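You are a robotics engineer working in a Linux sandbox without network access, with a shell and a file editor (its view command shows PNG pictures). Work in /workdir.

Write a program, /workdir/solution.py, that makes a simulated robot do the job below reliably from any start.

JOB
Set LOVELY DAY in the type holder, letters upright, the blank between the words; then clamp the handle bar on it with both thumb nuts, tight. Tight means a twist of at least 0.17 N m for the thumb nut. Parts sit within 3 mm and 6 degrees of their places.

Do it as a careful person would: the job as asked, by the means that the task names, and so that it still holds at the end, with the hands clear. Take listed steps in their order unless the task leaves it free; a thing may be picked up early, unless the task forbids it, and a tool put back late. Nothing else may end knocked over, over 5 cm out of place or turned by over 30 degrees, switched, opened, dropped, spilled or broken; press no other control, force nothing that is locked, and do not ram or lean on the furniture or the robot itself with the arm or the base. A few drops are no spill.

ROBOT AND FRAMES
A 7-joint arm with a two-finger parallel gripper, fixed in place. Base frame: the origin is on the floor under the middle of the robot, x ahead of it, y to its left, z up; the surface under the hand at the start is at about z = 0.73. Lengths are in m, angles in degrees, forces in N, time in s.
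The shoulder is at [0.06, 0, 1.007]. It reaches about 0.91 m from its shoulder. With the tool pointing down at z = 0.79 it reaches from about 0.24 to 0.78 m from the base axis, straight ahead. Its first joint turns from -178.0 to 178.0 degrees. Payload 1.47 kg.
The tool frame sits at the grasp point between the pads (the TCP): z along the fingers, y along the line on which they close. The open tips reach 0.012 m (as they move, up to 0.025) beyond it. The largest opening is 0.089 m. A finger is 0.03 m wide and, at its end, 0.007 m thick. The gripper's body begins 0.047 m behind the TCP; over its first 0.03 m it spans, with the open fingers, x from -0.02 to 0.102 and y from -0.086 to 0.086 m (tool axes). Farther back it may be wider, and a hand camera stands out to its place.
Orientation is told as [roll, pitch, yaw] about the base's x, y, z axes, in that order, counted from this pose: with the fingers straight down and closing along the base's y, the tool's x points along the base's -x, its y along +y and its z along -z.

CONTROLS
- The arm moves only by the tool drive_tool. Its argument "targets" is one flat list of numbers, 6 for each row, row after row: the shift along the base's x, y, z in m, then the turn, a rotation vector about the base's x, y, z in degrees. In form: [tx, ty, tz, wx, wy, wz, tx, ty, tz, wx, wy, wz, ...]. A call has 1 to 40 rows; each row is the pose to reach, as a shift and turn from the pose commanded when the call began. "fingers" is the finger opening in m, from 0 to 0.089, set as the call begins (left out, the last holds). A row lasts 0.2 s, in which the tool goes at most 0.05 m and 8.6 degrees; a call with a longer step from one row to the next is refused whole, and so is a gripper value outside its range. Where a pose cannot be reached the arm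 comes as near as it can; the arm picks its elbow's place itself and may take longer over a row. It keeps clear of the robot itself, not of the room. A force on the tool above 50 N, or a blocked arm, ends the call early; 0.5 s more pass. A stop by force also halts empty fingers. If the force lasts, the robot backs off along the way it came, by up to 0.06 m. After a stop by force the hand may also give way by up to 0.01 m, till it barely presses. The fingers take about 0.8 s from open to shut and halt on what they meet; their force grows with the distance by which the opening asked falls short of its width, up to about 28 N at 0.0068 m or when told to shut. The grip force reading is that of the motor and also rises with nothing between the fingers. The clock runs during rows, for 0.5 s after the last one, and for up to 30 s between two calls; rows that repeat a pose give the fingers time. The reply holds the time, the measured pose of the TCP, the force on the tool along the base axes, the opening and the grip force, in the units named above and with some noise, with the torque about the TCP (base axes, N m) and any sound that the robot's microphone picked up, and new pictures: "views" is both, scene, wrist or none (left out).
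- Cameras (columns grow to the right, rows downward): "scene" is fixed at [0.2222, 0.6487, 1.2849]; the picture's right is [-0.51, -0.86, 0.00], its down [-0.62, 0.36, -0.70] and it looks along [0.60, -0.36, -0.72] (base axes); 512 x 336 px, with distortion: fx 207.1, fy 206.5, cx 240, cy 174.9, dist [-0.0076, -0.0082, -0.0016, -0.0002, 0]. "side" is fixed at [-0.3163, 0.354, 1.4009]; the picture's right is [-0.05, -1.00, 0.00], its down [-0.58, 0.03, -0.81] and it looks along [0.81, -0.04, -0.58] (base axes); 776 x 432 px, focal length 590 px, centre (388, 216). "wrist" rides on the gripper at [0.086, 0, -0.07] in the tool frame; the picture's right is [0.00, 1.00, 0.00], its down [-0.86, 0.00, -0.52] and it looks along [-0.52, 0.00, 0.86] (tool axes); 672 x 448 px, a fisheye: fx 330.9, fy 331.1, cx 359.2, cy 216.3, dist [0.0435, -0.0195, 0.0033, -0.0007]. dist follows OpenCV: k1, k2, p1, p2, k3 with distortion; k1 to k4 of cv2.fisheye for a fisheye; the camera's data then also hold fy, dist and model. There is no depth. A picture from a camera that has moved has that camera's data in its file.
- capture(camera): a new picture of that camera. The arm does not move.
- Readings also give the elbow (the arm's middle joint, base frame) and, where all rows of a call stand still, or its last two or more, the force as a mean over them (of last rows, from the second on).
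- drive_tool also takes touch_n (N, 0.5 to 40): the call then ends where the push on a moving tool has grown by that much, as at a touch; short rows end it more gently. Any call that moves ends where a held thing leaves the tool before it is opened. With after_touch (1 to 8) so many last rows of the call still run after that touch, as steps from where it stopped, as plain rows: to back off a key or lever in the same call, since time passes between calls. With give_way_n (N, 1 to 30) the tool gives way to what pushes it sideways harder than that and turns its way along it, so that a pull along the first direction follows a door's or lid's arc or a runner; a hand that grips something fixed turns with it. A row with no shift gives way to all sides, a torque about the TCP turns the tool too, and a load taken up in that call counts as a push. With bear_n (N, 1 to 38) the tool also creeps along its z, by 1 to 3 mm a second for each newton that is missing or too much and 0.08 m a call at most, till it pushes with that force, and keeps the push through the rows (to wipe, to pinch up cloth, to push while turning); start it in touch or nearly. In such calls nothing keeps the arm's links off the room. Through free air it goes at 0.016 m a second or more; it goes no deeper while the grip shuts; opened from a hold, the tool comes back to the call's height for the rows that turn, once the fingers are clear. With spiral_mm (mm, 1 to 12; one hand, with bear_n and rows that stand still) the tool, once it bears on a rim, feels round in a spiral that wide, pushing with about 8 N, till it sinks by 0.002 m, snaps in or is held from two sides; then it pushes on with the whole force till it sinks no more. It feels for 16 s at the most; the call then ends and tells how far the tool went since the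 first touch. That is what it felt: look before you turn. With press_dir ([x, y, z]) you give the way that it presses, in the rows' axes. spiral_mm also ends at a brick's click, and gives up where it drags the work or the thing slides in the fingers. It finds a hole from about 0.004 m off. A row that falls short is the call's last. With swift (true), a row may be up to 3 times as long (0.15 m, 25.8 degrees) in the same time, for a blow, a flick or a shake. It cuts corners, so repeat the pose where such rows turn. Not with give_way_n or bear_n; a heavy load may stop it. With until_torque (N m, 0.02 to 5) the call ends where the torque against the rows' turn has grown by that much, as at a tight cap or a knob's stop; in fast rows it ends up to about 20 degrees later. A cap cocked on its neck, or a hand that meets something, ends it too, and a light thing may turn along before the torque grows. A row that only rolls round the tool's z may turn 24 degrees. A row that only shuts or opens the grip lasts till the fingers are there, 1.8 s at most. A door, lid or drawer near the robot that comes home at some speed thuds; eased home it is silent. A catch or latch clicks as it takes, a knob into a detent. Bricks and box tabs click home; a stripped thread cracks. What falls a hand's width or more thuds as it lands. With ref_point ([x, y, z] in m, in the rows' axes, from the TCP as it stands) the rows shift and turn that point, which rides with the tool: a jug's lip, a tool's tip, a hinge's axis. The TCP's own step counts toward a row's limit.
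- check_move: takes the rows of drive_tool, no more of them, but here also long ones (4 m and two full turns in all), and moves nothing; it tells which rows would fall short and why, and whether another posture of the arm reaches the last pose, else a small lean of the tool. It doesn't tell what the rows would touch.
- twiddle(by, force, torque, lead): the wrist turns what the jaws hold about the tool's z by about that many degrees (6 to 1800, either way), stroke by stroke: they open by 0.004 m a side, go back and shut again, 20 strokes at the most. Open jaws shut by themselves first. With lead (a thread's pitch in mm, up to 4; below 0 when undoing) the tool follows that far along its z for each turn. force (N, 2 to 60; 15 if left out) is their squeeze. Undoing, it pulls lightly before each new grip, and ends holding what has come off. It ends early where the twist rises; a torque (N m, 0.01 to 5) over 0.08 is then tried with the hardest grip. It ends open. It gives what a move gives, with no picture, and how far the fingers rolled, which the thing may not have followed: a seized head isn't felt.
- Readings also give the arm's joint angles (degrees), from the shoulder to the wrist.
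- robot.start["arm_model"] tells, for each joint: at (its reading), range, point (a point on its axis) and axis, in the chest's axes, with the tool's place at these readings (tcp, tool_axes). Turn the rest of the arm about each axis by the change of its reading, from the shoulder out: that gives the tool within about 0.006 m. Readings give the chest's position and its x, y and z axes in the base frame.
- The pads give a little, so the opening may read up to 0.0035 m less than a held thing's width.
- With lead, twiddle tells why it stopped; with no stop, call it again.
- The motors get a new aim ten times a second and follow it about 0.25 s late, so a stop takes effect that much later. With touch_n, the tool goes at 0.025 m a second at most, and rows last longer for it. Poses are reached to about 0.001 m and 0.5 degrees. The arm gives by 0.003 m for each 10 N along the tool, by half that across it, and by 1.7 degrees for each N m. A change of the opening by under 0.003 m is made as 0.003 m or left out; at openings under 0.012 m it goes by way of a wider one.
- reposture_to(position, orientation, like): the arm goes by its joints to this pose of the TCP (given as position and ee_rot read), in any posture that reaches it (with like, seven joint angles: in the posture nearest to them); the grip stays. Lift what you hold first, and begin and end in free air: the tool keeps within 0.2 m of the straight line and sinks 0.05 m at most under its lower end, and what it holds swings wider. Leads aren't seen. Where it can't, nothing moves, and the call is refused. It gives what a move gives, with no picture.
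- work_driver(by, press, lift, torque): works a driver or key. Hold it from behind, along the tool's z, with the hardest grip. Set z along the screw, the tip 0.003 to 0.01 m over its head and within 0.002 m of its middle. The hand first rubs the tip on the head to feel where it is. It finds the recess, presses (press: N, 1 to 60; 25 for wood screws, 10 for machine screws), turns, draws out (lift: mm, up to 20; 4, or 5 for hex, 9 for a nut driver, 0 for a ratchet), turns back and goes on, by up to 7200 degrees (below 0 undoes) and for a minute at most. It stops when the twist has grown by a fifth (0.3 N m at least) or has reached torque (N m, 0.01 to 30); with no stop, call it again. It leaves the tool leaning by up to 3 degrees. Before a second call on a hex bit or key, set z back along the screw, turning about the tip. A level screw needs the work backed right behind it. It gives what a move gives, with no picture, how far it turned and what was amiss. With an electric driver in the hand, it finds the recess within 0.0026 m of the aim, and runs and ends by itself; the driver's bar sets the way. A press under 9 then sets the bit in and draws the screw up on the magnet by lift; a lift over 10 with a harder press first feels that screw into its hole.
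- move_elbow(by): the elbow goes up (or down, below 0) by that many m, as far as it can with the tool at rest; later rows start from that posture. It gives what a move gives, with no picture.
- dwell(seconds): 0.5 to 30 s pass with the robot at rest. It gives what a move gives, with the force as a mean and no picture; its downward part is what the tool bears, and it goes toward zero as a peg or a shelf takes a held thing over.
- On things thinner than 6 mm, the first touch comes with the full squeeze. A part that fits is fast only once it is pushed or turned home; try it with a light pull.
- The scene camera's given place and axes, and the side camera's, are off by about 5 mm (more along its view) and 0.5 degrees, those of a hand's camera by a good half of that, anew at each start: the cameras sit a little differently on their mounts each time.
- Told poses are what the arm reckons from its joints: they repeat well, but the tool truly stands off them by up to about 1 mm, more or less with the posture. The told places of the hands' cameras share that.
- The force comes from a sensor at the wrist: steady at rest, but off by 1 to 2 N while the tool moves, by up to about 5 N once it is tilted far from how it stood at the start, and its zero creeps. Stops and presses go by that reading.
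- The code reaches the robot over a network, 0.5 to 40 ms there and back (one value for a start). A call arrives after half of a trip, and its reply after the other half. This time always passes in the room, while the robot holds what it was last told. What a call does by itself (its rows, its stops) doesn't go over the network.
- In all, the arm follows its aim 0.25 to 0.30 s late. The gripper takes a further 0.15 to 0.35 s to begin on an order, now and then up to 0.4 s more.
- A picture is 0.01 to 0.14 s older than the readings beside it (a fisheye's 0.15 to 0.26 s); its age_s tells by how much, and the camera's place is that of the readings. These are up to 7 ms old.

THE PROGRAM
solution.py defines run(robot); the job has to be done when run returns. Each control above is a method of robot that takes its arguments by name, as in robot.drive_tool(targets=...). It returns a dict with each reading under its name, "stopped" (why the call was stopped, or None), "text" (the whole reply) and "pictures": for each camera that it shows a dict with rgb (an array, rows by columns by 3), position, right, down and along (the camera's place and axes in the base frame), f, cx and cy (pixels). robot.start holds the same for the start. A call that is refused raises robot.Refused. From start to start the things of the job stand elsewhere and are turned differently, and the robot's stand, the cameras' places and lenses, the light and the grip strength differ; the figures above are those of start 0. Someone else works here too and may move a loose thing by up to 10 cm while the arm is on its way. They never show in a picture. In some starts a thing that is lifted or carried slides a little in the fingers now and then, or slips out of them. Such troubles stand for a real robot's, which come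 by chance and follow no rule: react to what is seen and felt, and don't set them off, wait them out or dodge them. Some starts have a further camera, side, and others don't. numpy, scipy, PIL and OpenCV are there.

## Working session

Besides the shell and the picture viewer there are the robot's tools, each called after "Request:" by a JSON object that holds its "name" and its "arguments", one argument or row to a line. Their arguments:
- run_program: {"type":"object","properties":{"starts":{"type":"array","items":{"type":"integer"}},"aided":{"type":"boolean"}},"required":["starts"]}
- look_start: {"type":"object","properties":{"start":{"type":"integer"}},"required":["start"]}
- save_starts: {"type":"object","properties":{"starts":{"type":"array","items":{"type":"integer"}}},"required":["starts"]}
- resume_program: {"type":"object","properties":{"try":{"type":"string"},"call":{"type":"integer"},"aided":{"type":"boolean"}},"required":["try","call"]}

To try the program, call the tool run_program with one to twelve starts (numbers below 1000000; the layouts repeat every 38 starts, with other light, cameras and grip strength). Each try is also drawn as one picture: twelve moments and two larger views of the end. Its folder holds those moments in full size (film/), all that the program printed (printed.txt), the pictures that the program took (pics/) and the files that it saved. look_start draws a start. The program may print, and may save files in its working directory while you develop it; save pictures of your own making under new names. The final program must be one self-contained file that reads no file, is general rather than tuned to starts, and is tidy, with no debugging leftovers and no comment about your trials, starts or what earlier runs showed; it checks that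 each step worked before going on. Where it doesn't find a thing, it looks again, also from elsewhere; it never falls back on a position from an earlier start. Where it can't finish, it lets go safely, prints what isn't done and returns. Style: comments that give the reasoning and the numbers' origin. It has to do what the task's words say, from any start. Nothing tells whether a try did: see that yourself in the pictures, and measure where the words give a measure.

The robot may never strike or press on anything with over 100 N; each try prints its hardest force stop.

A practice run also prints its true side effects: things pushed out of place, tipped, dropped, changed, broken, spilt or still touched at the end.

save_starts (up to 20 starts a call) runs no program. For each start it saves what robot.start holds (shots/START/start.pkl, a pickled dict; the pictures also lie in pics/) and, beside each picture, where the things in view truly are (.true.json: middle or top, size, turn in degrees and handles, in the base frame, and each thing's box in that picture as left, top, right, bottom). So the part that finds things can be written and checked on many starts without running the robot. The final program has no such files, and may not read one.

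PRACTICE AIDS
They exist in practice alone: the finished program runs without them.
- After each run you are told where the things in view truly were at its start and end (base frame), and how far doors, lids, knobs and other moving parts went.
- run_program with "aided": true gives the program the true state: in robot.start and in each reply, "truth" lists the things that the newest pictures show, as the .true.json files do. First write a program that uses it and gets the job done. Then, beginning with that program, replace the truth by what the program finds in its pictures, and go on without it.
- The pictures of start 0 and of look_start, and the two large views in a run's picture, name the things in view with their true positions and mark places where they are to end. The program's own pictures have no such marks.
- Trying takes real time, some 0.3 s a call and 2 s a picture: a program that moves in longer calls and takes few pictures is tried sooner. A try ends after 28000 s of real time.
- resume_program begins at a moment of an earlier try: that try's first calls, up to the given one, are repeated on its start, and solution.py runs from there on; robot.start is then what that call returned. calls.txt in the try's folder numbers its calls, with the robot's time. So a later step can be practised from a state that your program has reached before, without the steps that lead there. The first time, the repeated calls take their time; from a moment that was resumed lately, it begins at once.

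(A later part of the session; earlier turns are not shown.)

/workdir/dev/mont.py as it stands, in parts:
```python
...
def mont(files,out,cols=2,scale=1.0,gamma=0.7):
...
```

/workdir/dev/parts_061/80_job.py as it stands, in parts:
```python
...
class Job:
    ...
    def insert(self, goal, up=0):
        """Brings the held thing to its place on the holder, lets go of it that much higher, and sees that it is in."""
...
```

Request:
{"name": "run_program", "arguments": {
  "starts": [276,277,278,279,280,281,282,283,284,285,286,287]
}}

```text
start 276: the program ran to its end; ended at 1234 s after 765 calls; force stops 0; side effects: none; picture: runs/061_start276/film.png
truly, at the start (base frame, m): type holder middle [0.487, 0.305, 0.756], turned -94.0 degrees; letter block middle [0.212, 0.622, 0.747], turned -135.0 degrees; letter block middle [0.282, 0.4, 0.747], turned 122.0 degrees; letter block middle [0.178, 0.463, 0.747], turned -74.0 degrees; blank block middle [0.424, 0.647, 0.745], turned -61.0 degrees; letter block middle [0.242, 0.415, 0.747], turned 160.0 degrees; letter block middle [0.229, 0.583, 0.747], turned -106.0 degrees; letter block middle [0.289, 0.353, 0.747], turned 147.0 degrees; letter block middle [0.642, 0.483, 0.747], turned -25.0 degrees; letter block middle [0.471, 0.62, 0.747], turned 88.0 degrees; letter block middle [0.582, 0.496, 0.747], turned -131.0 degrees; handle bar middle [0.673, 0.351, 0.757], turned 134.0 degrees; thumb nut middle [0.582, 0.129, 0.738], turned -1.0 degrees; thumb nut middle [0.676, 0.214, 0.742], turned -164.0 degrees; type rest middle [0.338, 0.532, 0.739], turned -45.0 degrees
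truly, at the end (base frame, m): type holder middle [0.485, 0.304, 0.756], turned -95.0 degrees; letter block middle [0.479, 0.234, 0.748], turned -95.0 degrees; letter block middle [0.484, 0.293, 0.748], turned -95.0 degrees; letter block middle [0.487, 0.333, 0.748], turned -95.0 degrees; blank block middle [0.482, 0.273, 0.749], turned -95.0 degrees; letter block middle [0.492, 0.393, 0.748], turned -95.0 degrees; letter block middle [0.481, 0.254, 0.748], turned -95.0 degrees; letter block middle [0.491, 0.373, 0.748], turned -95.0 degrees; letter block middle [0.477, 0.214, 0.748], turned -95.0 degrees; letter block middle [0.489, 0.353, 0.748], turned -95.0 degrees; letter block middle [0.486, 0.313, 0.748], turned -95.0 degrees; handle bar middle [0.485, 0.303, 0.792], turned -95.0 degrees; thumb nut middle [0.495, 0.421, 0.781], turned 130.0 degrees; thumb nut middle [0.475, 0.186, 0.781], turned -99.0 degrees; type rest middle [0.338, 0.532, 0.739], turned -45.0 degrees; nut block middle [0.688, 0.174, 0.741], turned -77.0 degrees
Mishap: the held thing left the tool.
Mishap: the thumb nut is not in the fingers.
Done: the type is set and clamped.

start 277: the program ran to its end; ended at 1062 s after 660 calls; force stops 0; side effects: none; picture: runs/061_start277/film.png
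truly, at the start (base frame, m): type holder middle [0.469, 0.233, 0.756], turned -49.0 degrees; letter block middle [0.437, 0.365, 0.747], turned 85.0 degrees; letter block middle [0.165, 0.337, 0.747], turned -22.0 degrees; letter block middle [0.491, 0.298, 0.747], turned 126.0 degrees; blank block middle [0.288, 0.265, 0.745], turned 152.0 degrees; letter block middle [0.376, 0.549, 0.747], turned -89.0 degrees; letter block middle [0.404, 0.177, 0.747], turned 171.0 degrees; letter block middle [0.337, 0.272, 0.747], turned 137.0 degrees; letter block middle [0.418, 0.526, 0.747], turned 40.0 degrees; letter block middle [0.467, 0.516, 0.747], turned 37.0 degrees; letter block middle [0.532, 0.28, 0.747], turned 40.0 degrees; handle bar middle [0.576, 0.374, 0.757], turned -24.0 degrees; thumb nut middle [0.561, 0.0, 0.738], turned 146.0 degrees; thumb nut middle [0.67, 0.063, 0.738], turned 130.0 degrees; nut block middle [0.699, 0.117, 0.741], turned -69.0 degrees
truly, at the end (base frame, m): type holder middle [0.468, 0.233, 0.756], turned -49.0 degrees; letter block middle [0.514, 0.181, 0.748], turned -49.0 degrees; letter block middle [0.475, 0.226, 0.748], turned -49.0 degrees; letter block middle [0.448, 0.256, 0.748], turned -49.0 degrees; blank block middle [0.487, 0.211, 0.749], turned 131.0 degrees; letter block middle [0.462, 0.241, 0.748], turned -49.0 degrees; letter block middle [0.5, 0.195, 0.748], turned -49.0 degrees; letter block middle [0.422, 0.286, 0.748], turned -50.0 degrees; letter block middle [0.527, 0.166, 0.748], turned -49.0 degrees; letter block middle [0.435, 0.271, 0.748], turned -49.0 degrees; letter block middle [0.409, 0.301, 0.748], turned -50.0 degrees; handle bar middle [0.468, 0.234, 0.792], turned 131.0 degrees; thumb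 nut middle [0.391, 0.323, 0.781], turned -147.0 degrees; thumb nut middle [0.545, 0.144, 0.781], turned -150.0 degrees; type rest middle [0.302, 0.426, 0.739], turned -45.0 degrees; nut block middle [0.699, 0.117, 0.741], turned -69.0 degrees
truly, parts that move: light switch rocker turns from -7 (shut) to 7 (open) degrees: 7 at the start, 7 to 7 on the way, 7 at the end
Mishap: the held thing left the tool.
Done: the type is set and clamped.

start 278: the program ran to its end; ended at 904 s after 581 calls; force stops 0; side effects: none; picture: runs/061_start278/film.png
truly, at the start (base frame, m): type holder middle [0.473, 0.344, 0.756], turned 132.0 degrees; letter block middle [0.561, 0.401, 0.747], turned 138.0 degrees; letter block middle [0.493, 0.212, 0.747], turned 63.0 degrees; letter block middle [0.208, 0.571, 0.747], turned 33.0 degrees; blank block middle [0.436, 0.535, 0.745], turned 166.0 degrees; letter block middle [0.629, 0.389, 0.747], turned -62.0 degrees; letter block middle [0.526, 0.451, 0.747], turned -132.0 degrees; letter block middle [0.344, 0.632, 0.747], turned -118.0 degrees; letter block middle [0.14, 0.472, 0.747], turned 75.0 degrees; letter block middle [0.373, 0.287, 0.747], turned 43.0 degrees; letter block middle [0.607, 0.43, 0.747], turned 29.0 degrees; handle bar middle [0.742, 0.218, 0.757], turned 141.0 degrees; thumb nut middle [0.447, 0.151, 0.738], turned 35.0 degrees; thumb nut middle [0.597, 0.083, 0.738], turned 31.0 degrees; type rest middle [0.302, 0.497, 0.739], turned -45.0 degrees
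truly, at the end (base frame, m): type holder middle [0.473, 0.344, 0.756], turned 132.0 degrees; letter block middle [0.519, 0.292, 0.748], turned -48.0 degrees; letter block middle [0.533, 0.277, 0.748], turned -48.0 degrees; letter block middle [0.452, 0.366, 0.748], turned -48.0 degrees; blank block middle [0.493, 0.322, 0.749], turned -48.0 degrees; letter block middle [0.466, 0.351, 0.748], turned -48.0 degrees; letter block middle [0.506, 0.307, 0.748], turned -48.0 degrees; letter block middle [0.426, 0.396, 0.748], turned -48.0 degrees; letter block middle [0.479, 0.336, 0.748], turned -48.0 degrees; letter block middle [0.439, 0.381, 0.748], turned -48.0 degrees; letter block middle [0.412, 0.411, 0.748], turned -48.0 degrees; handle bar middle [0.473, 0.344, 0.792], turned -48.0 degrees; thumb nut middle [0.552, 0.256, 0.781], turned 83.0 degrees; thumb nut middle [0.394, 0.431, 0.781], turned 55.0 degrees; type rest middle [0.302, 0.497, 0.739], turned -45.0 degrees; nut block middle [0.638, 0.161, 0.741], turned -45.0 degrees
truly, parts that move: light switch rocker turns from -7 (shut) to 7 (open) degrees: 7 at the start, 7 to 7 on the way, 7 at the end
Done: the type is set and clamped.

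start 279: the program ran to its end; ended at 955 s after 623 calls; force stops 0; side effects: none; picture: runs/061_start279/film.png
truly, at the start (base frame, m): type holder middle [0.553, 0.316, 0.756], turned -45.0 degrees; letter block middle [0.409, 0.233, 0.747], turned -16.0 degrees; letter block middle [0.277, 0.651, 0.747], turned -129.0 degrees; letter block middle [0.268, 0.392, 0.747], turned -77.0 degrees; blank block middle [0.194, 0.479, 0.745], turned -174.0 degrees; letter block middle [0.481, 0.162, 0.747], turned -157.0 degrees; letter block middle [0.489, 0.212, 0.747], turned 176.0 degrees; letter block middle [0.568, 0.126, 0.747], turned -120.0 degrees; letter block middle [0.32, 0.602, 0.74], turned -154.0 degrees; letter block middle [0.456, 0.324, 0.747], turned 9.0 degrees; letter block middle [0.244, 0.436, 0.747], turned 89.0 degrees; handle bar middle [0.552, 0.523, 0.757], turned -56.0 degrees; thumb nut middle [0.784, 0.289, 0.738], turned 120.0 degrees; thumb nut middle [0.514, 0.267, 0.738], turned 29.0 degrees; type rest middle [0.373, 0.497, 0.739], turned -45.0 degrees
truly, at the end (base frame, m): type holder middle [0.553, 0.315, 0.756], turned -46.0 degrees; letter block middle [0.602, 0.266, 0.748], turned -46.0 degrees; letter block middle [0.56, 0.308, 0.748], turned -46.0 degrees; letter block middle [0.532, 0.337, 0.748], turned -46.0 degrees; blank block middle [0.574, 0.294, 0.749], turned -45.0 degrees; letter block middle [0.546, 0.323, 0.748], turned -46.0 degrees; letter block middle [0.588, 0.28, 0.748], turned -46.0 degrees; letter block middle [0.504, 0.366, 0.748], turned -46.0 degrees; letter block middle [0.616, 0.251, 0.748], turned -46.0 degrees; letter block middle [0.518, 0.351, 0.748], turned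 -45.0 degrees; letter block middle [0.49, 0.38, 0.748], turned -46.0 degrees; handle bar middle [0.553, 0.316, 0.792], turned -46.0 degrees; thumb nut middle [0.636, 0.231, 0.781], turned 150.0 degrees; thumb nut middle [0.47, 0.4, 0.781], turned 85.0 degrees; type rest middle [0.373, 0.497, 0.739], turned -45.0 degrees; nut block middle [0.709, 0.161, 0.741], turned -45.0 degrees
Done: the type is set and clamped.

start 280: the program ran to its end; ended at 1053 s after 682 calls; force stops 0; side effects: none; picture: runs/061_start280/film.png
truly, at the start (base frame, m): type holder middle [0.622, 0.233, 0.756], turned -51.0 degrees; letter block middle [0.444, 0.186, 0.747], turned -21.0 degrees; letter block middle [0.387, 0.229, 0.747], turned -113.0 degrees; letter block middle [0.377, 0.549, 0.747], turned -45.0 degrees; blank block middle [0.483, 0.219, 0.745], turned -95.0 degrees; letter block middle [0.497, 0.471, 0.738], turned 81.0 degrees; letter block middle [0.312, 0.446, 0.747], turned 14.0 degrees; letter block middle [0.414, 0.604, 0.747], turned 63.0 degrees; letter block middle [0.739, 0.205, 0.747], turned -143.0 degrees; letter block middle [0.606, 0.133, 0.747], turned 158.0 degrees; letter block middle [0.656, 0.438, 0.747], turned 68.0 degrees; handle bar middle [0.539, 0.475, 0.757], turned 129.0 degrees; thumb nut middle [0.469, 0.11, 0.738], turned 149.0 degrees; thumb nut middle [0.769, -0.014, 0.738], turned 110.0 degrees; nut block middle [0.744, 0.055, 0.741], turned -45.0 degrees; type rest middle [0.432, 0.369, 0.739], turned -44.0 degrees
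truly, at the end (base frame, m): type holder middle [0.62, 0.231, 0.756], turned -51.0 degrees; letter block middle [0.665, 0.176, 0.748], turned -51.0 degrees; letter block middle [0.677, 0.161, 0.748], turned -51.0 degrees; letter block middle [0.601, 0.254, 0.748], turned -52.0 degrees; blank block middle [0.639, 0.207, 0.749], turned 129.0 degrees; letter block middle [0.564, 0.3, 0.748], turned -51.0 degrees; letter block middle [0.651, 0.192, 0.748], turned -51.0 degrees; letter block middle [0.576, 0.285, 0.748], turned -51.0 degrees; letter block middle [0.626, 0.223, 0.748], turned -51.0 degrees; letter block middle [0.589, 0.27, 0.748], turned -51.0 degrees; letter block middle [0.614, 0.238, 0.748], turned -51.0 degrees; handle bar middle [0.62, 0.232, 0.792], turned 129.0 degrees; thumb nut middle [0.694, 0.139, 0.781], turned -14.0 degrees; thumb nut middle [0.546, 0.322, 0.781], turned 17.0 degrees; type rest middle [0.432, 0.369, 0.739], turned -44.0 degrees; nut block middle [0.744, 0.055, 0.741], turned -45.0 degrees
truly, parts that move: light switch rocker turns from -7 (shut) to 7 (open) degrees: 7 at the start, 7 to 7 on the way, 7 at the end
Done: the type is set and clamped.

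start 281: the program ran to its end; ended at 967 s after 638 calls; force stops 0; side effects: none; picture: runs/061_start281/film.png
truly, at the start (base frame, m): type holder middle [0.509, 0.248, 0.756], turned -45.0 degrees; letter block middle [0.205, 0.374, 0.747], turned 179.0 degrees; letter block middle [0.241, 0.413, 0.747], turned 170.0 degrees; letter block middle [0.396, 0.175, 0.747], turned 60.0 degrees; blank block middle [0.483, 0.442, 0.74], turned -136.0 degrees; letter block middle [0.274, 0.333, 0.747], turned -99.0 degrees; letter block middle [0.471, 0.412, 0.747], turned 178.0 degrees; letter block middle [0.578, 0.465, 0.747], turned -111.0 degrees; letter block middle [0.272, 0.587, 0.747], turned -9.0 degrees; letter block middle [0.694, 0.333, 0.747], turned -175.0 degrees; letter block middle [0.517, 0.353, 0.747], turned 96.0 degrees; handle bar middle [0.649, 0.3, 0.757], turned -47.0 degrees; thumb nut middle [0.53, 0.146, 0.738], turned 28.0 degrees; thumb nut middle [0.59, 0.063, 0.738], turned 84.0 degrees; nut block middle [0.674, 0.126, 0.741], turned -45.0 degrees; type rest middle [0.339, 0.475, 0.739], turned -49.0 degrees
truly, at the end (base frame, m): type holder middle [0.509, 0.248, 0.756], turned -46.0 degrees; letter block middle [0.558, 0.198, 0.748], turned -45.0 degrees; letter block middle [0.571, 0.183, 0.748], turned -46.0 degrees; letter block middle [0.488, 0.27, 0.748], turned -46.0 degrees; blank block middle [0.53, 0.227, 0.749], turned 134.0 degrees; letter block middle [0.502, 0.256, 0.748], turned -46.0 degrees; letter block middle [0.544, 0.213, 0.748], turned -46.0 degrees; letter block middle [0.46, 0.298, 0.748], turned -46.0 degrees; letter block middle [0.516, 0.241, 0.748], turned -46.0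 degrees; letter block middle [0.474, 0.284, 0.748], turned -46.0 degrees; letter block middle [0.446, 0.313, 0.748], turned -46.0 degrees; handle bar middle [0.509, 0.248, 0.792], turned -46.0 degrees; thumb nut middle [0.591, 0.163, 0.781], turned 143.0 degrees; thumb nut middle [0.427, 0.333, 0.781], turned 107.0 degrees; type rest middle [0.339, 0.475, 0.739], turned -49.0 degrees; nut block middle [0.674, 0.126, 0.741], turned -45.0 degrees
Done: the type is set and clamped.

start 282: the program ran to its end; ended at 2784 s after 1569 calls; force stops 0; side effects: none; picture: runs/061_start282/film.png
truly, at the start (base frame, m): type holder middle [0.359, 0.339, 0.756], turned -93.0 degrees; letter block middle [0.181, 0.429, 0.747], turned 137.0 degrees; letter block middle [0.294, 0.679, 0.747], turned -38.0 degrees; letter block middle [0.452, 0.447, 0.747], turned 156.0 degrees; blank block middle [0.417, 0.613, 0.745], turned 126.0 degrees; letter block middle [0.07, 0.504, 0.747], turned 18.0 degrees; letter block middle [0.107, 0.573, 0.747], turned -28.0 degrees; letter block middle [0.199, 0.398, 0.747], turned 137.0 degrees; letter block middle [0.525, 0.525, 0.747], turned -100.0 degrees; letter block middle [0.414, 0.491, 0.747], turned -120.0 degrees; letter block middle [0.573, 0.514, 0.747], turned -124.0 degrees; handle bar middle [0.543, 0.425, 0.757], turned -45.0 degrees; thumb nut middle [0.616, 0.465, 0.738], turned -34.0 degrees; thumb nut middle [0.533, 0.129, 0.738], turned -106.0 degrees; nut block middle [0.603, 0.196, 0.741], turned -45.0 degrees
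truly, at the end (base frame, m): 
Mishap: the handle bar does not go over the stud.
Mishap: the handle bar does not go over the stud.
Mishap: the handle bar does not go over the stud.
Mishap: the handle bar does not go over the stud.
Mishap: the fingers met something beside a thumb nut.
Mishap: no way was found to move the handle bar.
Mishap: the handle bar is not in the fingers.
Mishap: no way was found to move the handle bar.
Mishap: no way was found to move the handle bar.
Mishap: no way was found to move the handle bar.
Mishap: no way was found to move the handle bar.
Mishap: no way was found to move the handle bar.
Mishap: no way was found to move the handle bar.
Mishap: no way was found to move the handle bar.
Mishap: no way was found to move the handle bar.
Not done: laying the handle bar on it, starting the thumb nuts, tightening them.

start 283: the program ran to its end; ended at 827 s after 528 calls; force stops 0; side effects: none; picture: runs/061_start283/film.png
truly, at the start (base frame, m): type holder middle [0.552, 0.137, 0.756], turned -172.0 degrees; letter block middle [0.261, 0.313, 0.747], turned -48.0 degrees; letter block middle [0.398, 0.216, 0.747], turned 142.0 degrees; letter block middle [0.468, 0.508, 0.747], turned 117.0 degrees; blank block middle [0.429, 0.275, 0.745], turned 45.0 degrees; letter block middle [0.343, 0.22, 0.747], turned -150.0 degrees; letter block middle [0.296, 0.545, 0.747], turned 141.0 degrees; letter block middle [0.188, 0.383, 0.747], turned 57.0 degrees; letter block middle [0.471, 0.326, 0.747], turned 108.0 degrees; letter block middle [0.317, 0.271, 0.747], turned 81.0 degrees; letter block middle [0.489, 0.258, 0.747], turned 36.0 degrees; handle bar middle [0.654, 0.332, 0.757], turned -32.0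 degrees; thumb nut middle [0.771, 0.183, 0.738], turned -68.0 degrees; thumb nut middle [0.69, 0.006, 0.738], turned -22.0 degrees; type rest middle [0.373, 0.426, 0.739], turned -45.0 degrees; nut block middle [0.709, 0.09, 0.741], turned -45.0 degrees
truly, at the end (base frame, m): type holder middle [0.551, 0.139, 0.756], turned -172.0 degrees; letter block middle [0.62, 0.148, 0.748], turned 7.0 degrees; letter block middle [0.64, 0.151, 0.748], turned 8.0 degrees; letter block middle [0.521, 0.135, 0.748], turned 8.0 degrees; blank block middle [0.58, 0.143, 0.749], turned 8.0 degrees; letter block middle [0.541, 0.138, 0.748], turned 8.0 degrees; letter block middle [0.6, 0.145, 0.748], turned 7.0 degrees; letter block middle [0.481, 0.13, 0.748], turned 8.0 degrees; letter block middle [0.561, 0.141, 0.748], turned 7.0 degrees; letter block middle [0.501, 0.133, 0.748], turned 8.0 degrees; letter block middle [0.462, 0.127, 0.748], turned 8.0 degrees; handle bar middle [0.551, 0.14, 0.792], turned -172.0 degrees; thumb nut middle [0.668, 0.155, 0.781], turned -67.0 degrees; thumb nut middle [0.434, 0.123, 0.781], turned -148.0 degrees; nut block middle [0.709, 0.09, 0.741], turned -45.0 degrees; type rest middle [0.373, 0.426, 0.739], turned -45.0 degrees
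truly, parts that move: light switch rocker turns from -7 (shut) to 7 (open) degrees: 7 at the start, 7 to 7 on the way, 7 at the end
Done: the type is set and clamped.

start 284: the program ran to its end; ended at 881 s after 566 calls; force stops 0; side effects: none; picture: runs/061_start284/film.png
truly, at the start (base frame, m): type holder middle [0.521, 0.223, 0.756], turned -48.0 degrees; letter block middle [0.286, 0.244, 0.747], turned -122.0 degrees; letter block middle [0.364, 0.183, 0.747], turned -15.0 degrees; letter block middle [0.215, 0.44, 0.747], turned 42.0 degrees; blank block middle [0.381, 0.232, 0.745], turned -153.0 degrees; letter block middle [0.513, 0.082, 0.747], turned -120.0 degrees; letter block middle [0.484, 0.137, 0.747], turned 139.0 degrees; letter block middle [0.614, 0.369, 0.747], turned -13.0 degrees; letter block middle [0.701, 0.243, 0.747], turned -24.0 degrees; letter block middle [0.442, 0.508, 0.747], turned 4.0 degrees; letter block middle [0.443, 0.166, 0.747], turned -162.0 degrees; handle bar middle [0.595, 0.249, 0.757], turned -46.0 degrees; thumb nut middle [0.744, 0.15, 0.738], turned -50.0 degrees; thumb nut middle [0.506, 0.016, 0.738], turned 25.0 degrees; type rest middle [0.338, 0.391, 0.739], turned -45.0 degrees; nut block middle [0.674, 0.055, 0.741], turned -45.0 degrees
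truly, at the end (base frame, m): type holder middle [0.52, 0.221, 0.756], turned -48.0 degrees; letter block middle [0.567, 0.17, 0.748], turned -48.0 degrees; letter block middle [0.527, 0.214, 0.748], turned -48.0 degrees; letter block middle [0.5, 0.243, 0.748], turned -48.0 degrees; blank block middle [0.54, 0.199, 0.749], turned 132.0 degrees; letter block middle [0.46, 0.289, 0.748], turned -48.0 degrees; letter block middle [0.553, 0.184, 0.748], turned -48.0 degrees; letter block middle [0.474, 0.273, 0.748], turned -48.0 degrees; letter block middle [0.581, 0.154, 0.748], turned -48.0 degrees; letter block middle [0.487, 0.259, 0.748], turned -48.0 degrees; letter block middle [0.514, 0.229, 0.748], turned -48.0 degrees; handle bar middle [0.521, 0.223, 0.792], turned -48.0 degrees; thumb nut middle [0.442, 0.31, 0.781], turned 54.0 degrees; thumb nut middle [0.599, 0.133, 0.781], turned 158.0 degrees; type rest middle [0.338, 0.391, 0.739], turned -45.0 degrees; nut block middle [0.674, 0.055, 0.741], turned -45.0 degrees
truly, parts that move: light switch rocker turns from -7 (shut) to 7 (open) degrees: 7 at the start, 7 to 7 on the way, 7 at the end
Done: the type is set and clamped.

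start 285: the program ran to its end; ended at 887 s after 566 calls; force stops 0; side effects: none; picture: runs/061_start285/film.png
truly, at the start (base frame, m): type holder middle [0.539, 0.25, 0.756], turned -42.0 degrees; letter block middle [0.566, 0.441, 0.747], turned -27.0 degrees; letter block middle [0.5, 0.552, 0.747], turned -68.0 degrees; letter block middle [0.6, 0.293, 0.747], turned 17.0 degrees; blank block middle [0.257, 0.355, 0.745], turned 24.0 degrees; letter block middle [0.519, 0.387, 0.747], turned -34.0 degrees; letter block middle [0.493, 0.104, 0.747], turned -67.0 degrees; letter block middle [0.543, 0.159, 0.747], turned -53.0 degrees; letter block middle [0.645, 0.38, 0.747], turned 71.0 degrees; letter block middle [0.645, 0.271, 0.747], turned 143.0 degrees; letter block middle [0.349, 0.228, 0.747], turned 107.0 degrees; handle bar middle [0.75, 0.227, 0.757], turned 135.0 degrees; thumb nut middle [0.416, 0.234, 0.738], turned -10.0 degrees; thumb nut middle [0.568, 0.093, 0.738], turned -51.0 degrees; type rest middle [0.373, 0.426, 0.739], turned -45.0 degrees
truly, at the end (base frame, m): type holder middle [0.538, 0.248, 0.756], turned -42.0 degrees; letter block middle [0.59, 0.201, 0.748], turned -43.0 degrees; letter block middle [0.605, 0.188, 0.748], turned -43.0 degrees; letter block middle [0.517, 0.269, 0.748], turned -43.0 degrees; blank block middle [0.56, 0.228, 0.749], turned -42.0 degrees; letter block middle [0.472, 0.309, 0.748], turned -42.0 degrees; letter block middle [0.575, 0.215, 0.748], turned -42.0 degrees; letter block middle [0.486, 0.296, 0.748], turned -42.0 degrees; letter block middle [0.546, 0.242, 0.748], turned -42.0 degrees; letter block middle [0.502, 0.282, 0.748], turned -42.0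 degrees; letter block middle [0.531, 0.255, 0.748], turned -42.0 degrees; handle bar middle [0.539, 0.248, 0.792], turned -43.0 degrees; thumb nut middle [0.625, 0.169, 0.781], turned 46.0 degrees; thumb nut middle [0.451, 0.328, 0.781], turned 100.0 degrees; type rest middle [0.373, 0.426, 0.739], turned -45.0 degrees; nut block middle [0.709, 0.09, 0.741], turned -45.0 degrees
truly, parts that move: light switch rocker turns from -7 (shut) to 7 (open) degrees: 7 at the start, 7 to 7 on the way, 7 at the end
Done: the type is set and clamped.

start 286: the program ran to its end; ended at 1668 s after 1005 calls; force stops 0; side effects: none; picture: runs/061_start286/film.png
truly, at the start (base frame, m): type holder middle [0.439, -0.14, 0.756], turned -97.0 degrees; letter block middle [0.311, -0.003, 0.747], turned 64.0 degrees; letter block middle [0.637, -0.016, 0.747], turned 124.0 degrees; letter block middle [0.337, 0.201, 0.747], turned -17.0 degrees; blank block middle [0.598, -0.102, 0.745], turned -23.0 degrees; letter block middle [0.296, -0.047, 0.747], turned 160.0 degrees; letter block middle [0.368, 0.018, 0.747], turned 30.0 degrees; letter block middle [0.636, 0.138, 0.747], turned 158.0 degrees; letter block middle [0.539, 0.266, 0.747], turned 174.0 degrees; letter block middle [0.366, -0.075, 0.747], turned 164.0 degrees; letter block middle [0.6, 0.075, 0.738], turned -8.0 degrees; handle bar middle [0.548, -0.105, 0.757], turned -89.0 degrees; thumb nut middle [0.309, -0.174, 0.738], turned 60.0 degrees; thumb nut middle [0.467, -0.387, 0.75], turned -37.0 degrees; type rest middle [0.465, 0.138, 0.739], turned -90.0 degrees
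truly, at the end (base frame, m): type holder middle [0.437, -0.14, 0.756], turned -97.0 degrees; letter block middle [0.428, -0.209, 0.748], turned -97.0 degrees; letter block middle [0.425, -0.229, 0.748], turned -97.0 degrees; letter block middle [0.44, -0.111, 0.748], turned -97.0 degrees; blank block middle [0.433, -0.169, 0.749], turned 83.0 degrees; letter block middle [0.438, -0.13, 0.748], turned -97.0 degrees; letter block middle [0.43, -0.19, 0.748], turned -97.0 degrees; letter block middle [0.446, -0.071, 0.748], turned -98.0 degrees; letter block middle [0.435, -0.15, 0.748], turned -97.0 degrees; letter block middle [0.443, -0.09, 0.748], turned -98.0 degrees; letter block middle [0.448, -0.051, 0.748], turned -97.0 degrees; handle bar middle [0.438, -0.14, 0.792], turned -97.0 degrees; thumb nut middle [0.422, -0.257, 0.781], turned -14.0 degrees; thumb nut middle [0.452, -0.023, 0.781], turned 92.0 degrees; type rest middle [0.465, 0.137, 0.739], turned -90.0 degrees; nut block middle [0.478, -0.381, 0.741], turned -114.0 degrees
truly, parts that move: light switch rocker turns from -7 (shut) to 7 (open) degrees: 7 at the start, 7 to 7 on the way, 7 at the end
Mishap: the letter block is not in the fingers.
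Mishap: the held thing left the tool.
Mishap: the held thing left the tool.
Mishap: the held thing left the tool.
Done: the type is set and clamped.

start 287: the program ran to its end; ended at 1013 s after 689 calls; force stops 0; side effects: none; picture: runs/061_start287/film.png
truly, at the start (base frame, m): type holder middle [0.41, 0.318, 0.756], turned 1.0 degrees; letter block middle [0.149, 0.591, 0.74], turned 44.0 degrees; letter block middle [0.222, 0.393, 0.747], turned 34.0 degrees; letter block middle [0.3, 0.692, 0.747], turned -149.0 degrees; blank block middle [0.461, 0.511, 0.745], turned 36.0 degrees; letter block middle [0.199, 0.649, 0.747], turned 129.0 degrees; letter block middle [0.376, 0.484, 0.747], turned 48.0 degrees; letter block middle [0.439, 0.63, 0.747], turned -31.0 degrees; letter block middle [0.511, 0.524, 0.747], turned 25.0 degrees; letter block middle [0.149, 0.648, 0.747], turned 37.0 degrees; letter block middle [0.139, 0.475, 0.747], turned 168.0 degrees; handle bar middle [0.579, 0.385, 0.757], turned 136.0 degrees; thumb nut middle [0.565, 0.177, 0.738], turned -170.0 degrees; thumb nut middle [0.648, 0.182, 0.738], turned 18.0 degrees; type rest middle [0.267, 0.532, 0.739], turned -45.0 degrees
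truly, at the end (base frame, m): type holder middle [0.409, 0.318, 0.756], turned 1.0 degrees; letter block middle [0.479, 0.319, 0.748], turned 0.0 degrees; letter block middle [0.42, 0.319, 0.748], turned 1.0 degrees; letter block middle [0.38, 0.318, 0.748], turned 0.0 degrees; blank block middle [0.439, 0.319, 0.749], turned -179.0 degrees; letter block middle [0.399, 0.318, 0.748], turned 1.0 degrees; letter block middle [0.459, 0.319, 0.748], turned 1.0 degrees; letter block middle [0.339, 0.318, 0.748], turned 0.0 degrees; letter block middle [0.499, 0.319, 0.748], turned 1.0 degrees; letter block middle [0.359, 0.318, 0.748], turned 1.0 degrees; letter block middle [0.319, 0.317, 0.748], turned 1.0 degrees; handle bar middle [0.409, 0.319, 0.792], turned -179.0 degrees; thumb nut middle [0.291, 0.317, 0.781], turned -148.0 degrees; thumb nut middle [0.527, 0.319, 0.781], turned -127.0 degrees; type rest middle [0.267, 0.532, 0.739], turned -45.0 degrees; nut block middle [0.583, 0.136, 0.741], turned -43.0 degrees
Done: the type is set and clamped.
```

View /workdir/runs/061_start282/film.png

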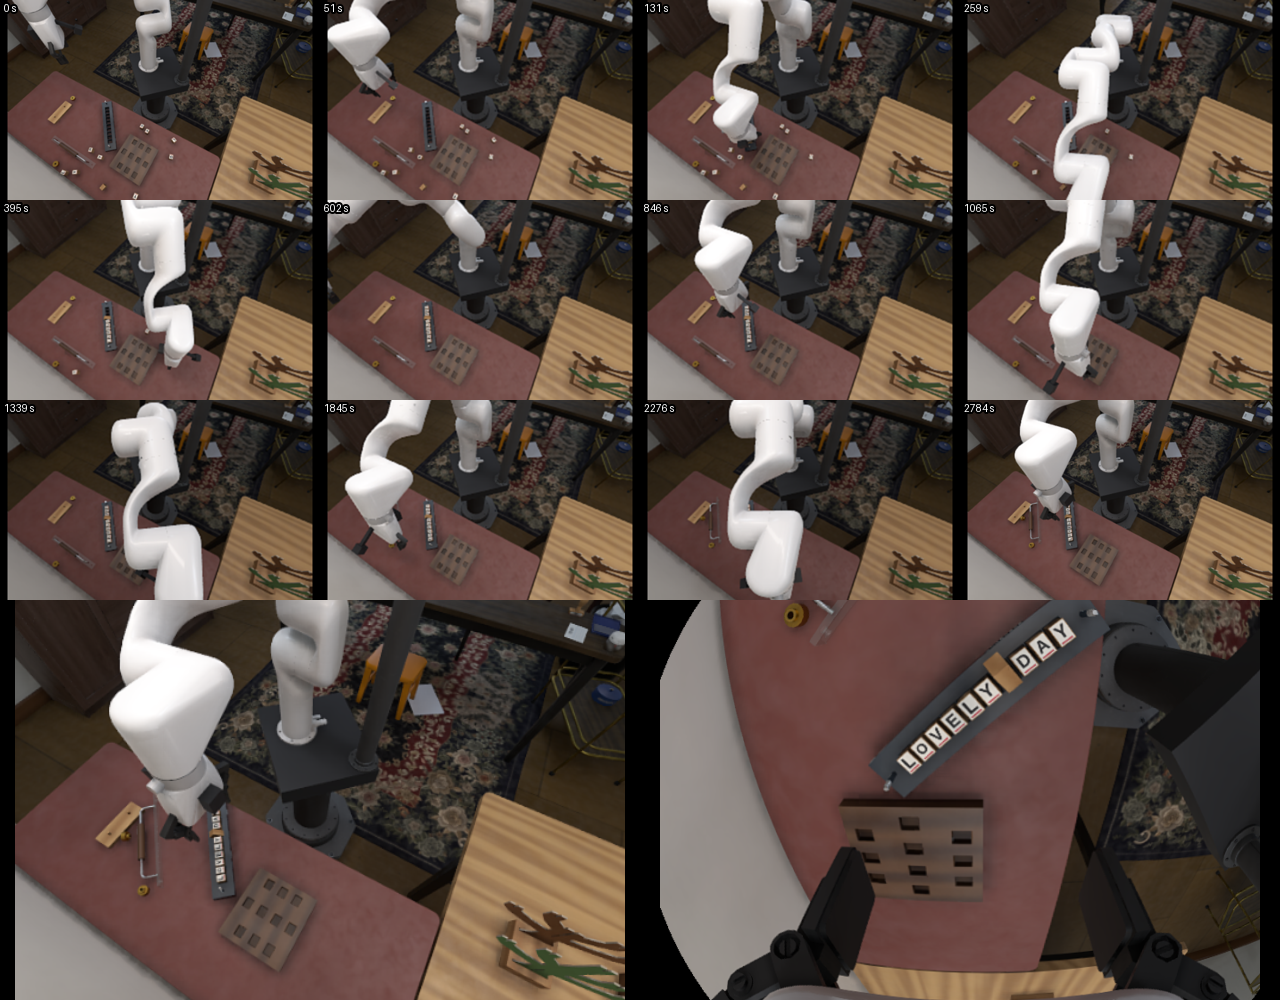

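```bash
cd /workdir; ls runs/061_start282 runs/061_start282/film; ls runs/061_start282/pics | wc -l; ls runs/061_start282/pics | head -8; head -5 runs/061_start282/calls.txt; cat runs/061_start282/pics/$(ls runs/061_start282/pics | grep wrist.json | sed -n 30p); ls dev/*.py
```

```text
runs/061_start282:
calls.txt
film
film.png
pics
printed.txt
solution.py

runs/061_start282/film:
00_0s.png
01_51s.png
02_131s.png
03_259s.png
04_395s.png
05_602s.png
06_846s.png
07_1065s.png
08_1339s.png
09_1845s.png
10_2276s.png
11_2784s.png
622
000_scene.json
000_scene.png
000_side.json
000_side.png
000_wrist.json
000_wrist.png
007_wrist.json
007_wrist.png
1 0.9 s drive_tool
2 4.0 s reposture_to
3 5.6 s reposture_to
4 7.2 s reposture_to
5 8.8 s reposture_to
{"position": [0.3661, 0.3271, 0.8941], "right": [0.9893, -0.1465, 0.0004], "down": [-0.0841, -0.5657, 0.8203], "along": [-0.12, -0.8115, -0.5719], "f": 330.9, "cx": 359.2, "cy": 216.3, "fy": 331.1, "dist": [0.0435, -0.0195, 0.0033, -0.0007], "model": "fisheye", "age_s": 0.172}dev/data.py
dev/edit.py
dev/ex.py
dev/fits.py
dev/fv.py
dev/geo.py
dev/kin.py
dev/lab.py
dev/mont.py
dev/nut.py
dev/p1.py
dev/p10.py
dev/p11.py
dev/p12.py
dev/p13.py
dev/p14.py
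dev/p2.py
dev/p3.py
dev/p4.py
dev/p5.py
dev/p6.py
dev/p7.py
dev/p8.py
dev/p9.py
dev/q1.py
dev/q10.py
dev/q11.py
dev/q12.py
dev/q13.py
dev/q14.py
dev/q15.py
dev/q2.py
dev/q5.py
dev/q6.py
dev/q7.py
dev/q8.py
dev/q9.py
dev/resume.py
dev/resume2.py
dev/rp.py
dev/rq.py
dev/slips.py
dev/sol.py
dev/sol_050.py
dev/sol_061.py
dev/spell.py
dev/t1.py
dev/t10.py
dev/t11.py
dev/t12.py
dev/t2.py
dev/t3.py
dev/t4.py
dev/t5.py
dev/t6.py
dev/t7.py
dev/t8.py
dev/t9.py
dev/trace.py
dev/unused.py
dev/wrapper.py
dev/x_tightcheck.py
dev/xp.py
```

```bash
cd /workdir && cat dev/mont.py | head -30; ls runs/061_start282/pics/*wrist.png | sed 's/.*\///; s/_wrist.png//' | tr '\n' ' ' | cut -c1-900; echo; grep -n . runs/061_start282/calls.txt | awk 'NR%25==0' | head -24 | cut -d: -f2 | tr '\n' ';'
```

```text
import sys,cv2,numpy as np
def mont(files,out,cols=2,scale=1.0,gamma=0.7):
    ims=[]
    for f in files:
        im=cv2.imread(f) if isinstance(f,str) else f
        im=(255*(im/255.)**gamma).astype(np.uint8)
        im=cv2.resize(im,None,fx=scale,fy=scale,interpolation=cv2.INTER_CUBIC if scale>1 else cv2.INTER_AREA)
        if isinstance(f,str): cv2.putText(im,f.split('/')[-1][:-4],(5,18),0,0.55,(0,255,255),1)
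        ims.append(im)
    H=max(i.shape[0] for i in ims);W=max(i.shape[1] for i in ims)
    ims=[cv2.copyMakeBorder(i,0,H-i.shape[0],0,W-i.shape[1],0) for i in ims]
    while len(ims)%cols: ims.append(np.zeros_like(ims[0]))
    cv2.imwrite(out,np.vstack([np.hstack(ims[i:i+cols]) for i in range(0,len(ims),cols)]))
if __name__=='__main__':
    mont(sys.argv[4:],sys.argv[1],int(sys.argv[2]),float(sys.argv[3]))
000 007 011 015 017 020 022 025 029 031 034 036 039 047 049 052 054 057 062 069 078 086 097 1024 1027 1032 103 1043 1047 1058 1069 1073 1080 1082 1084 1086 1088 1091 1093 1095 1097 1099 109 1105 1107 1109 1111 1113 1120 1129 1140 1146 1152 1154 1156 1158 115 1160 1163 1165 1167 1169 1171 1178 1180 1182 1184 1186 1193 1199 1202 1213 1215 1217 121 1220 1222 1225 1227 1229 1231 1233 1239 1241 1243 1245 1247 1254 1260 1268 1270 1272 1274 1276 1279 127 1281 1283 1285 1287 1293 1295 1297 1299 1301 1308 1315 1322 1324 1326 1328 1330 1333 1335 1337 1339 1341 1347 1349 1351 1353 1355 135 1363 1369 1376 1378 1380 1382 1384 1387 1389 1391 1393 1395 1401 1403 1405 1407 1409 140 1417 1423 1430 1432 1434 1436 1438 1441 1443 1445 1447 1449 1455 1457 1459 1461 1463 1471 1477 1484 1486 1488 1490 1492 1495 1497 1499 149 1501 1503 1509 1511 1513 1515 1517 1524 1531 1538 1540 1542 1544 1546 1549 1551 1553 1

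25 43.0 s drive_tool;50 115.8 s drive_tool;75 154.0 s reposture_to;100 191.9 s drive_tool;125 231.5 s drive_tool;150 266.6 s drive_tool;175 304.2 s drive_tool;200 331.5 s drive_tool;225 359.9 s drive_tool;250 392.8 s drive_tool;275 433.9 s drive_tool;300 470.5 s reposture_to;325 508.3 s drive_tool;350 535.8 s drive_tool;375 561.4 s drive_tool;400 591.9 s drive_tool;425 630.4 s drive_tool;450 697.8 s reposture_to;475 735.5 s drive_tool;500 762.8 s drive_tool;525 788.0 s drive_tool;550 816.7 s drive_tool;575 859.8 s reposture_to;600 931.2 s drive_tool;
```

```bash
cd /workdir && ls runs/061_start282/pics/*wrist.png | sed 's/.*\///; s/_wrist.png//' | sort -n | awk '$1<460' | tr '\n' ' '; sed -n 170,235p runs/061_start282/calls.txt | awk '{printf "%s:%s%s ",$1,$2,substr($4,1,1)}'; P=runs/061_start282/pics; python3 dev/mont.py dev/v282a.png 3 0.66 $(ls $P/*wrist.png | sed 's/.*\///; s/_wrist.png//' | sort -n | awk -v p=$P '$1>=190 && $1<=280{print p"/"$1"_wrist.png"}' | head -12)
```

```text
000 007 011 015 017 020 022 025 029 031 034 036 039 047 049 052 054 057 062 069 078 086 097 103 109 115 121 127 135 140 149 157 163 170 178 184 190 201 279 284 291 296 299 309 316 322 329 335 342 348 353 360 452 454 456 458 170:296.6r 171:297.9d 172:300.4d 173:301.6d 174:303.5d 175:304.2d 176:305.0d 177:305.8d 178:306.9d 179:308.9d 180:309.6d 181:310.4d 182:311.1d 183:312.4d 184:314.3d 185:315.1d 186:315.9d 187:316.6d 188:317.9d 189:319.8d 190:320.6d 191:321.3d 192:322.1d 193:323.3d 194:325.3d 195:326.0d 196:326.8d 197:327.5d 198:328.8d 199:330.7d 200:331.5d 201:332.2d 202:333.0d 203:334.2d 204:336.1d 205:338.1d 206:338.8d 207:339.6d 208:340.3d 209:341.6d 210:343.6d 211:344.3d 212:345.1d 213:345.8d 214:347.1d 215:349.1d 216:349.8d 217:350.6d 218:351.3d 219:352.6d 220:354.5d 221:355.3d 222:356.0d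 223:356.8d 224:358.0d 225:359.9d 226:361.9d 227:362.6d 228:363.4d 229:364.1d 230:365.3d 231:367.2d 232:368.1d 233:368.9d 234:369.6d 235:371.0d 
```

View /workdir/dev/v282a.png

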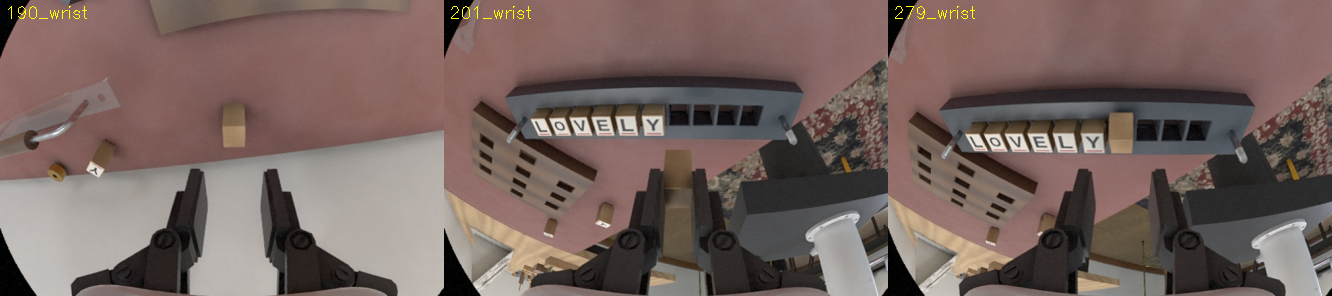

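```bash
cd /workdir && python3 - <<'E'
import sys; sys.path.insert(0,'dev')
from mont import *
P='runs/061_start282/pics/%s_wrist.png'
ims=[]
for n,(x,y) in (('201',(230,110)),('279',(230,110)),('299',(230,110)),('353',(230,110)),('360',(230,110))):
    im=cv2.imread(P%n); ims.append(im[y:y+200,x:x+240])
mont(ims,'dev/v282b.png',3,2.0)
E
python3 dev/mont.py dev/v282c.png 3 0.66 runs/061_start282/pics/{342,348,353,360,452,454}_wrist.png; for n in 190 201 279; do cat runs/061_start282/pics/${n}_wrist.json | cut -c1-150; echo; done
```

```text
{"position": [0.3316, 0.5531, 0.8783], "right": [-0.5722, 0.8201, -0.0021], "down": [0.5972, 0.4183, 0.6844], "along": [0.5621, 0.3904, -0.7291], "f":

{"position": [0.4607, 0.3032, 0.8954], "right": [-0.05, -0.9988, -0.0039], "down": [-0.7276, 0.0337, 0.6852], "along": [-0.6842, 0.0371, -0.7283], "f"

{"position": [0.4624, 0.3012, 0.8779], "right": [-0.0537, -0.9986, -0.0061], "down": [-0.7277, 0.035, 0.685], "along": [-0.6839, 0.0412, -0.7285], "f"
```

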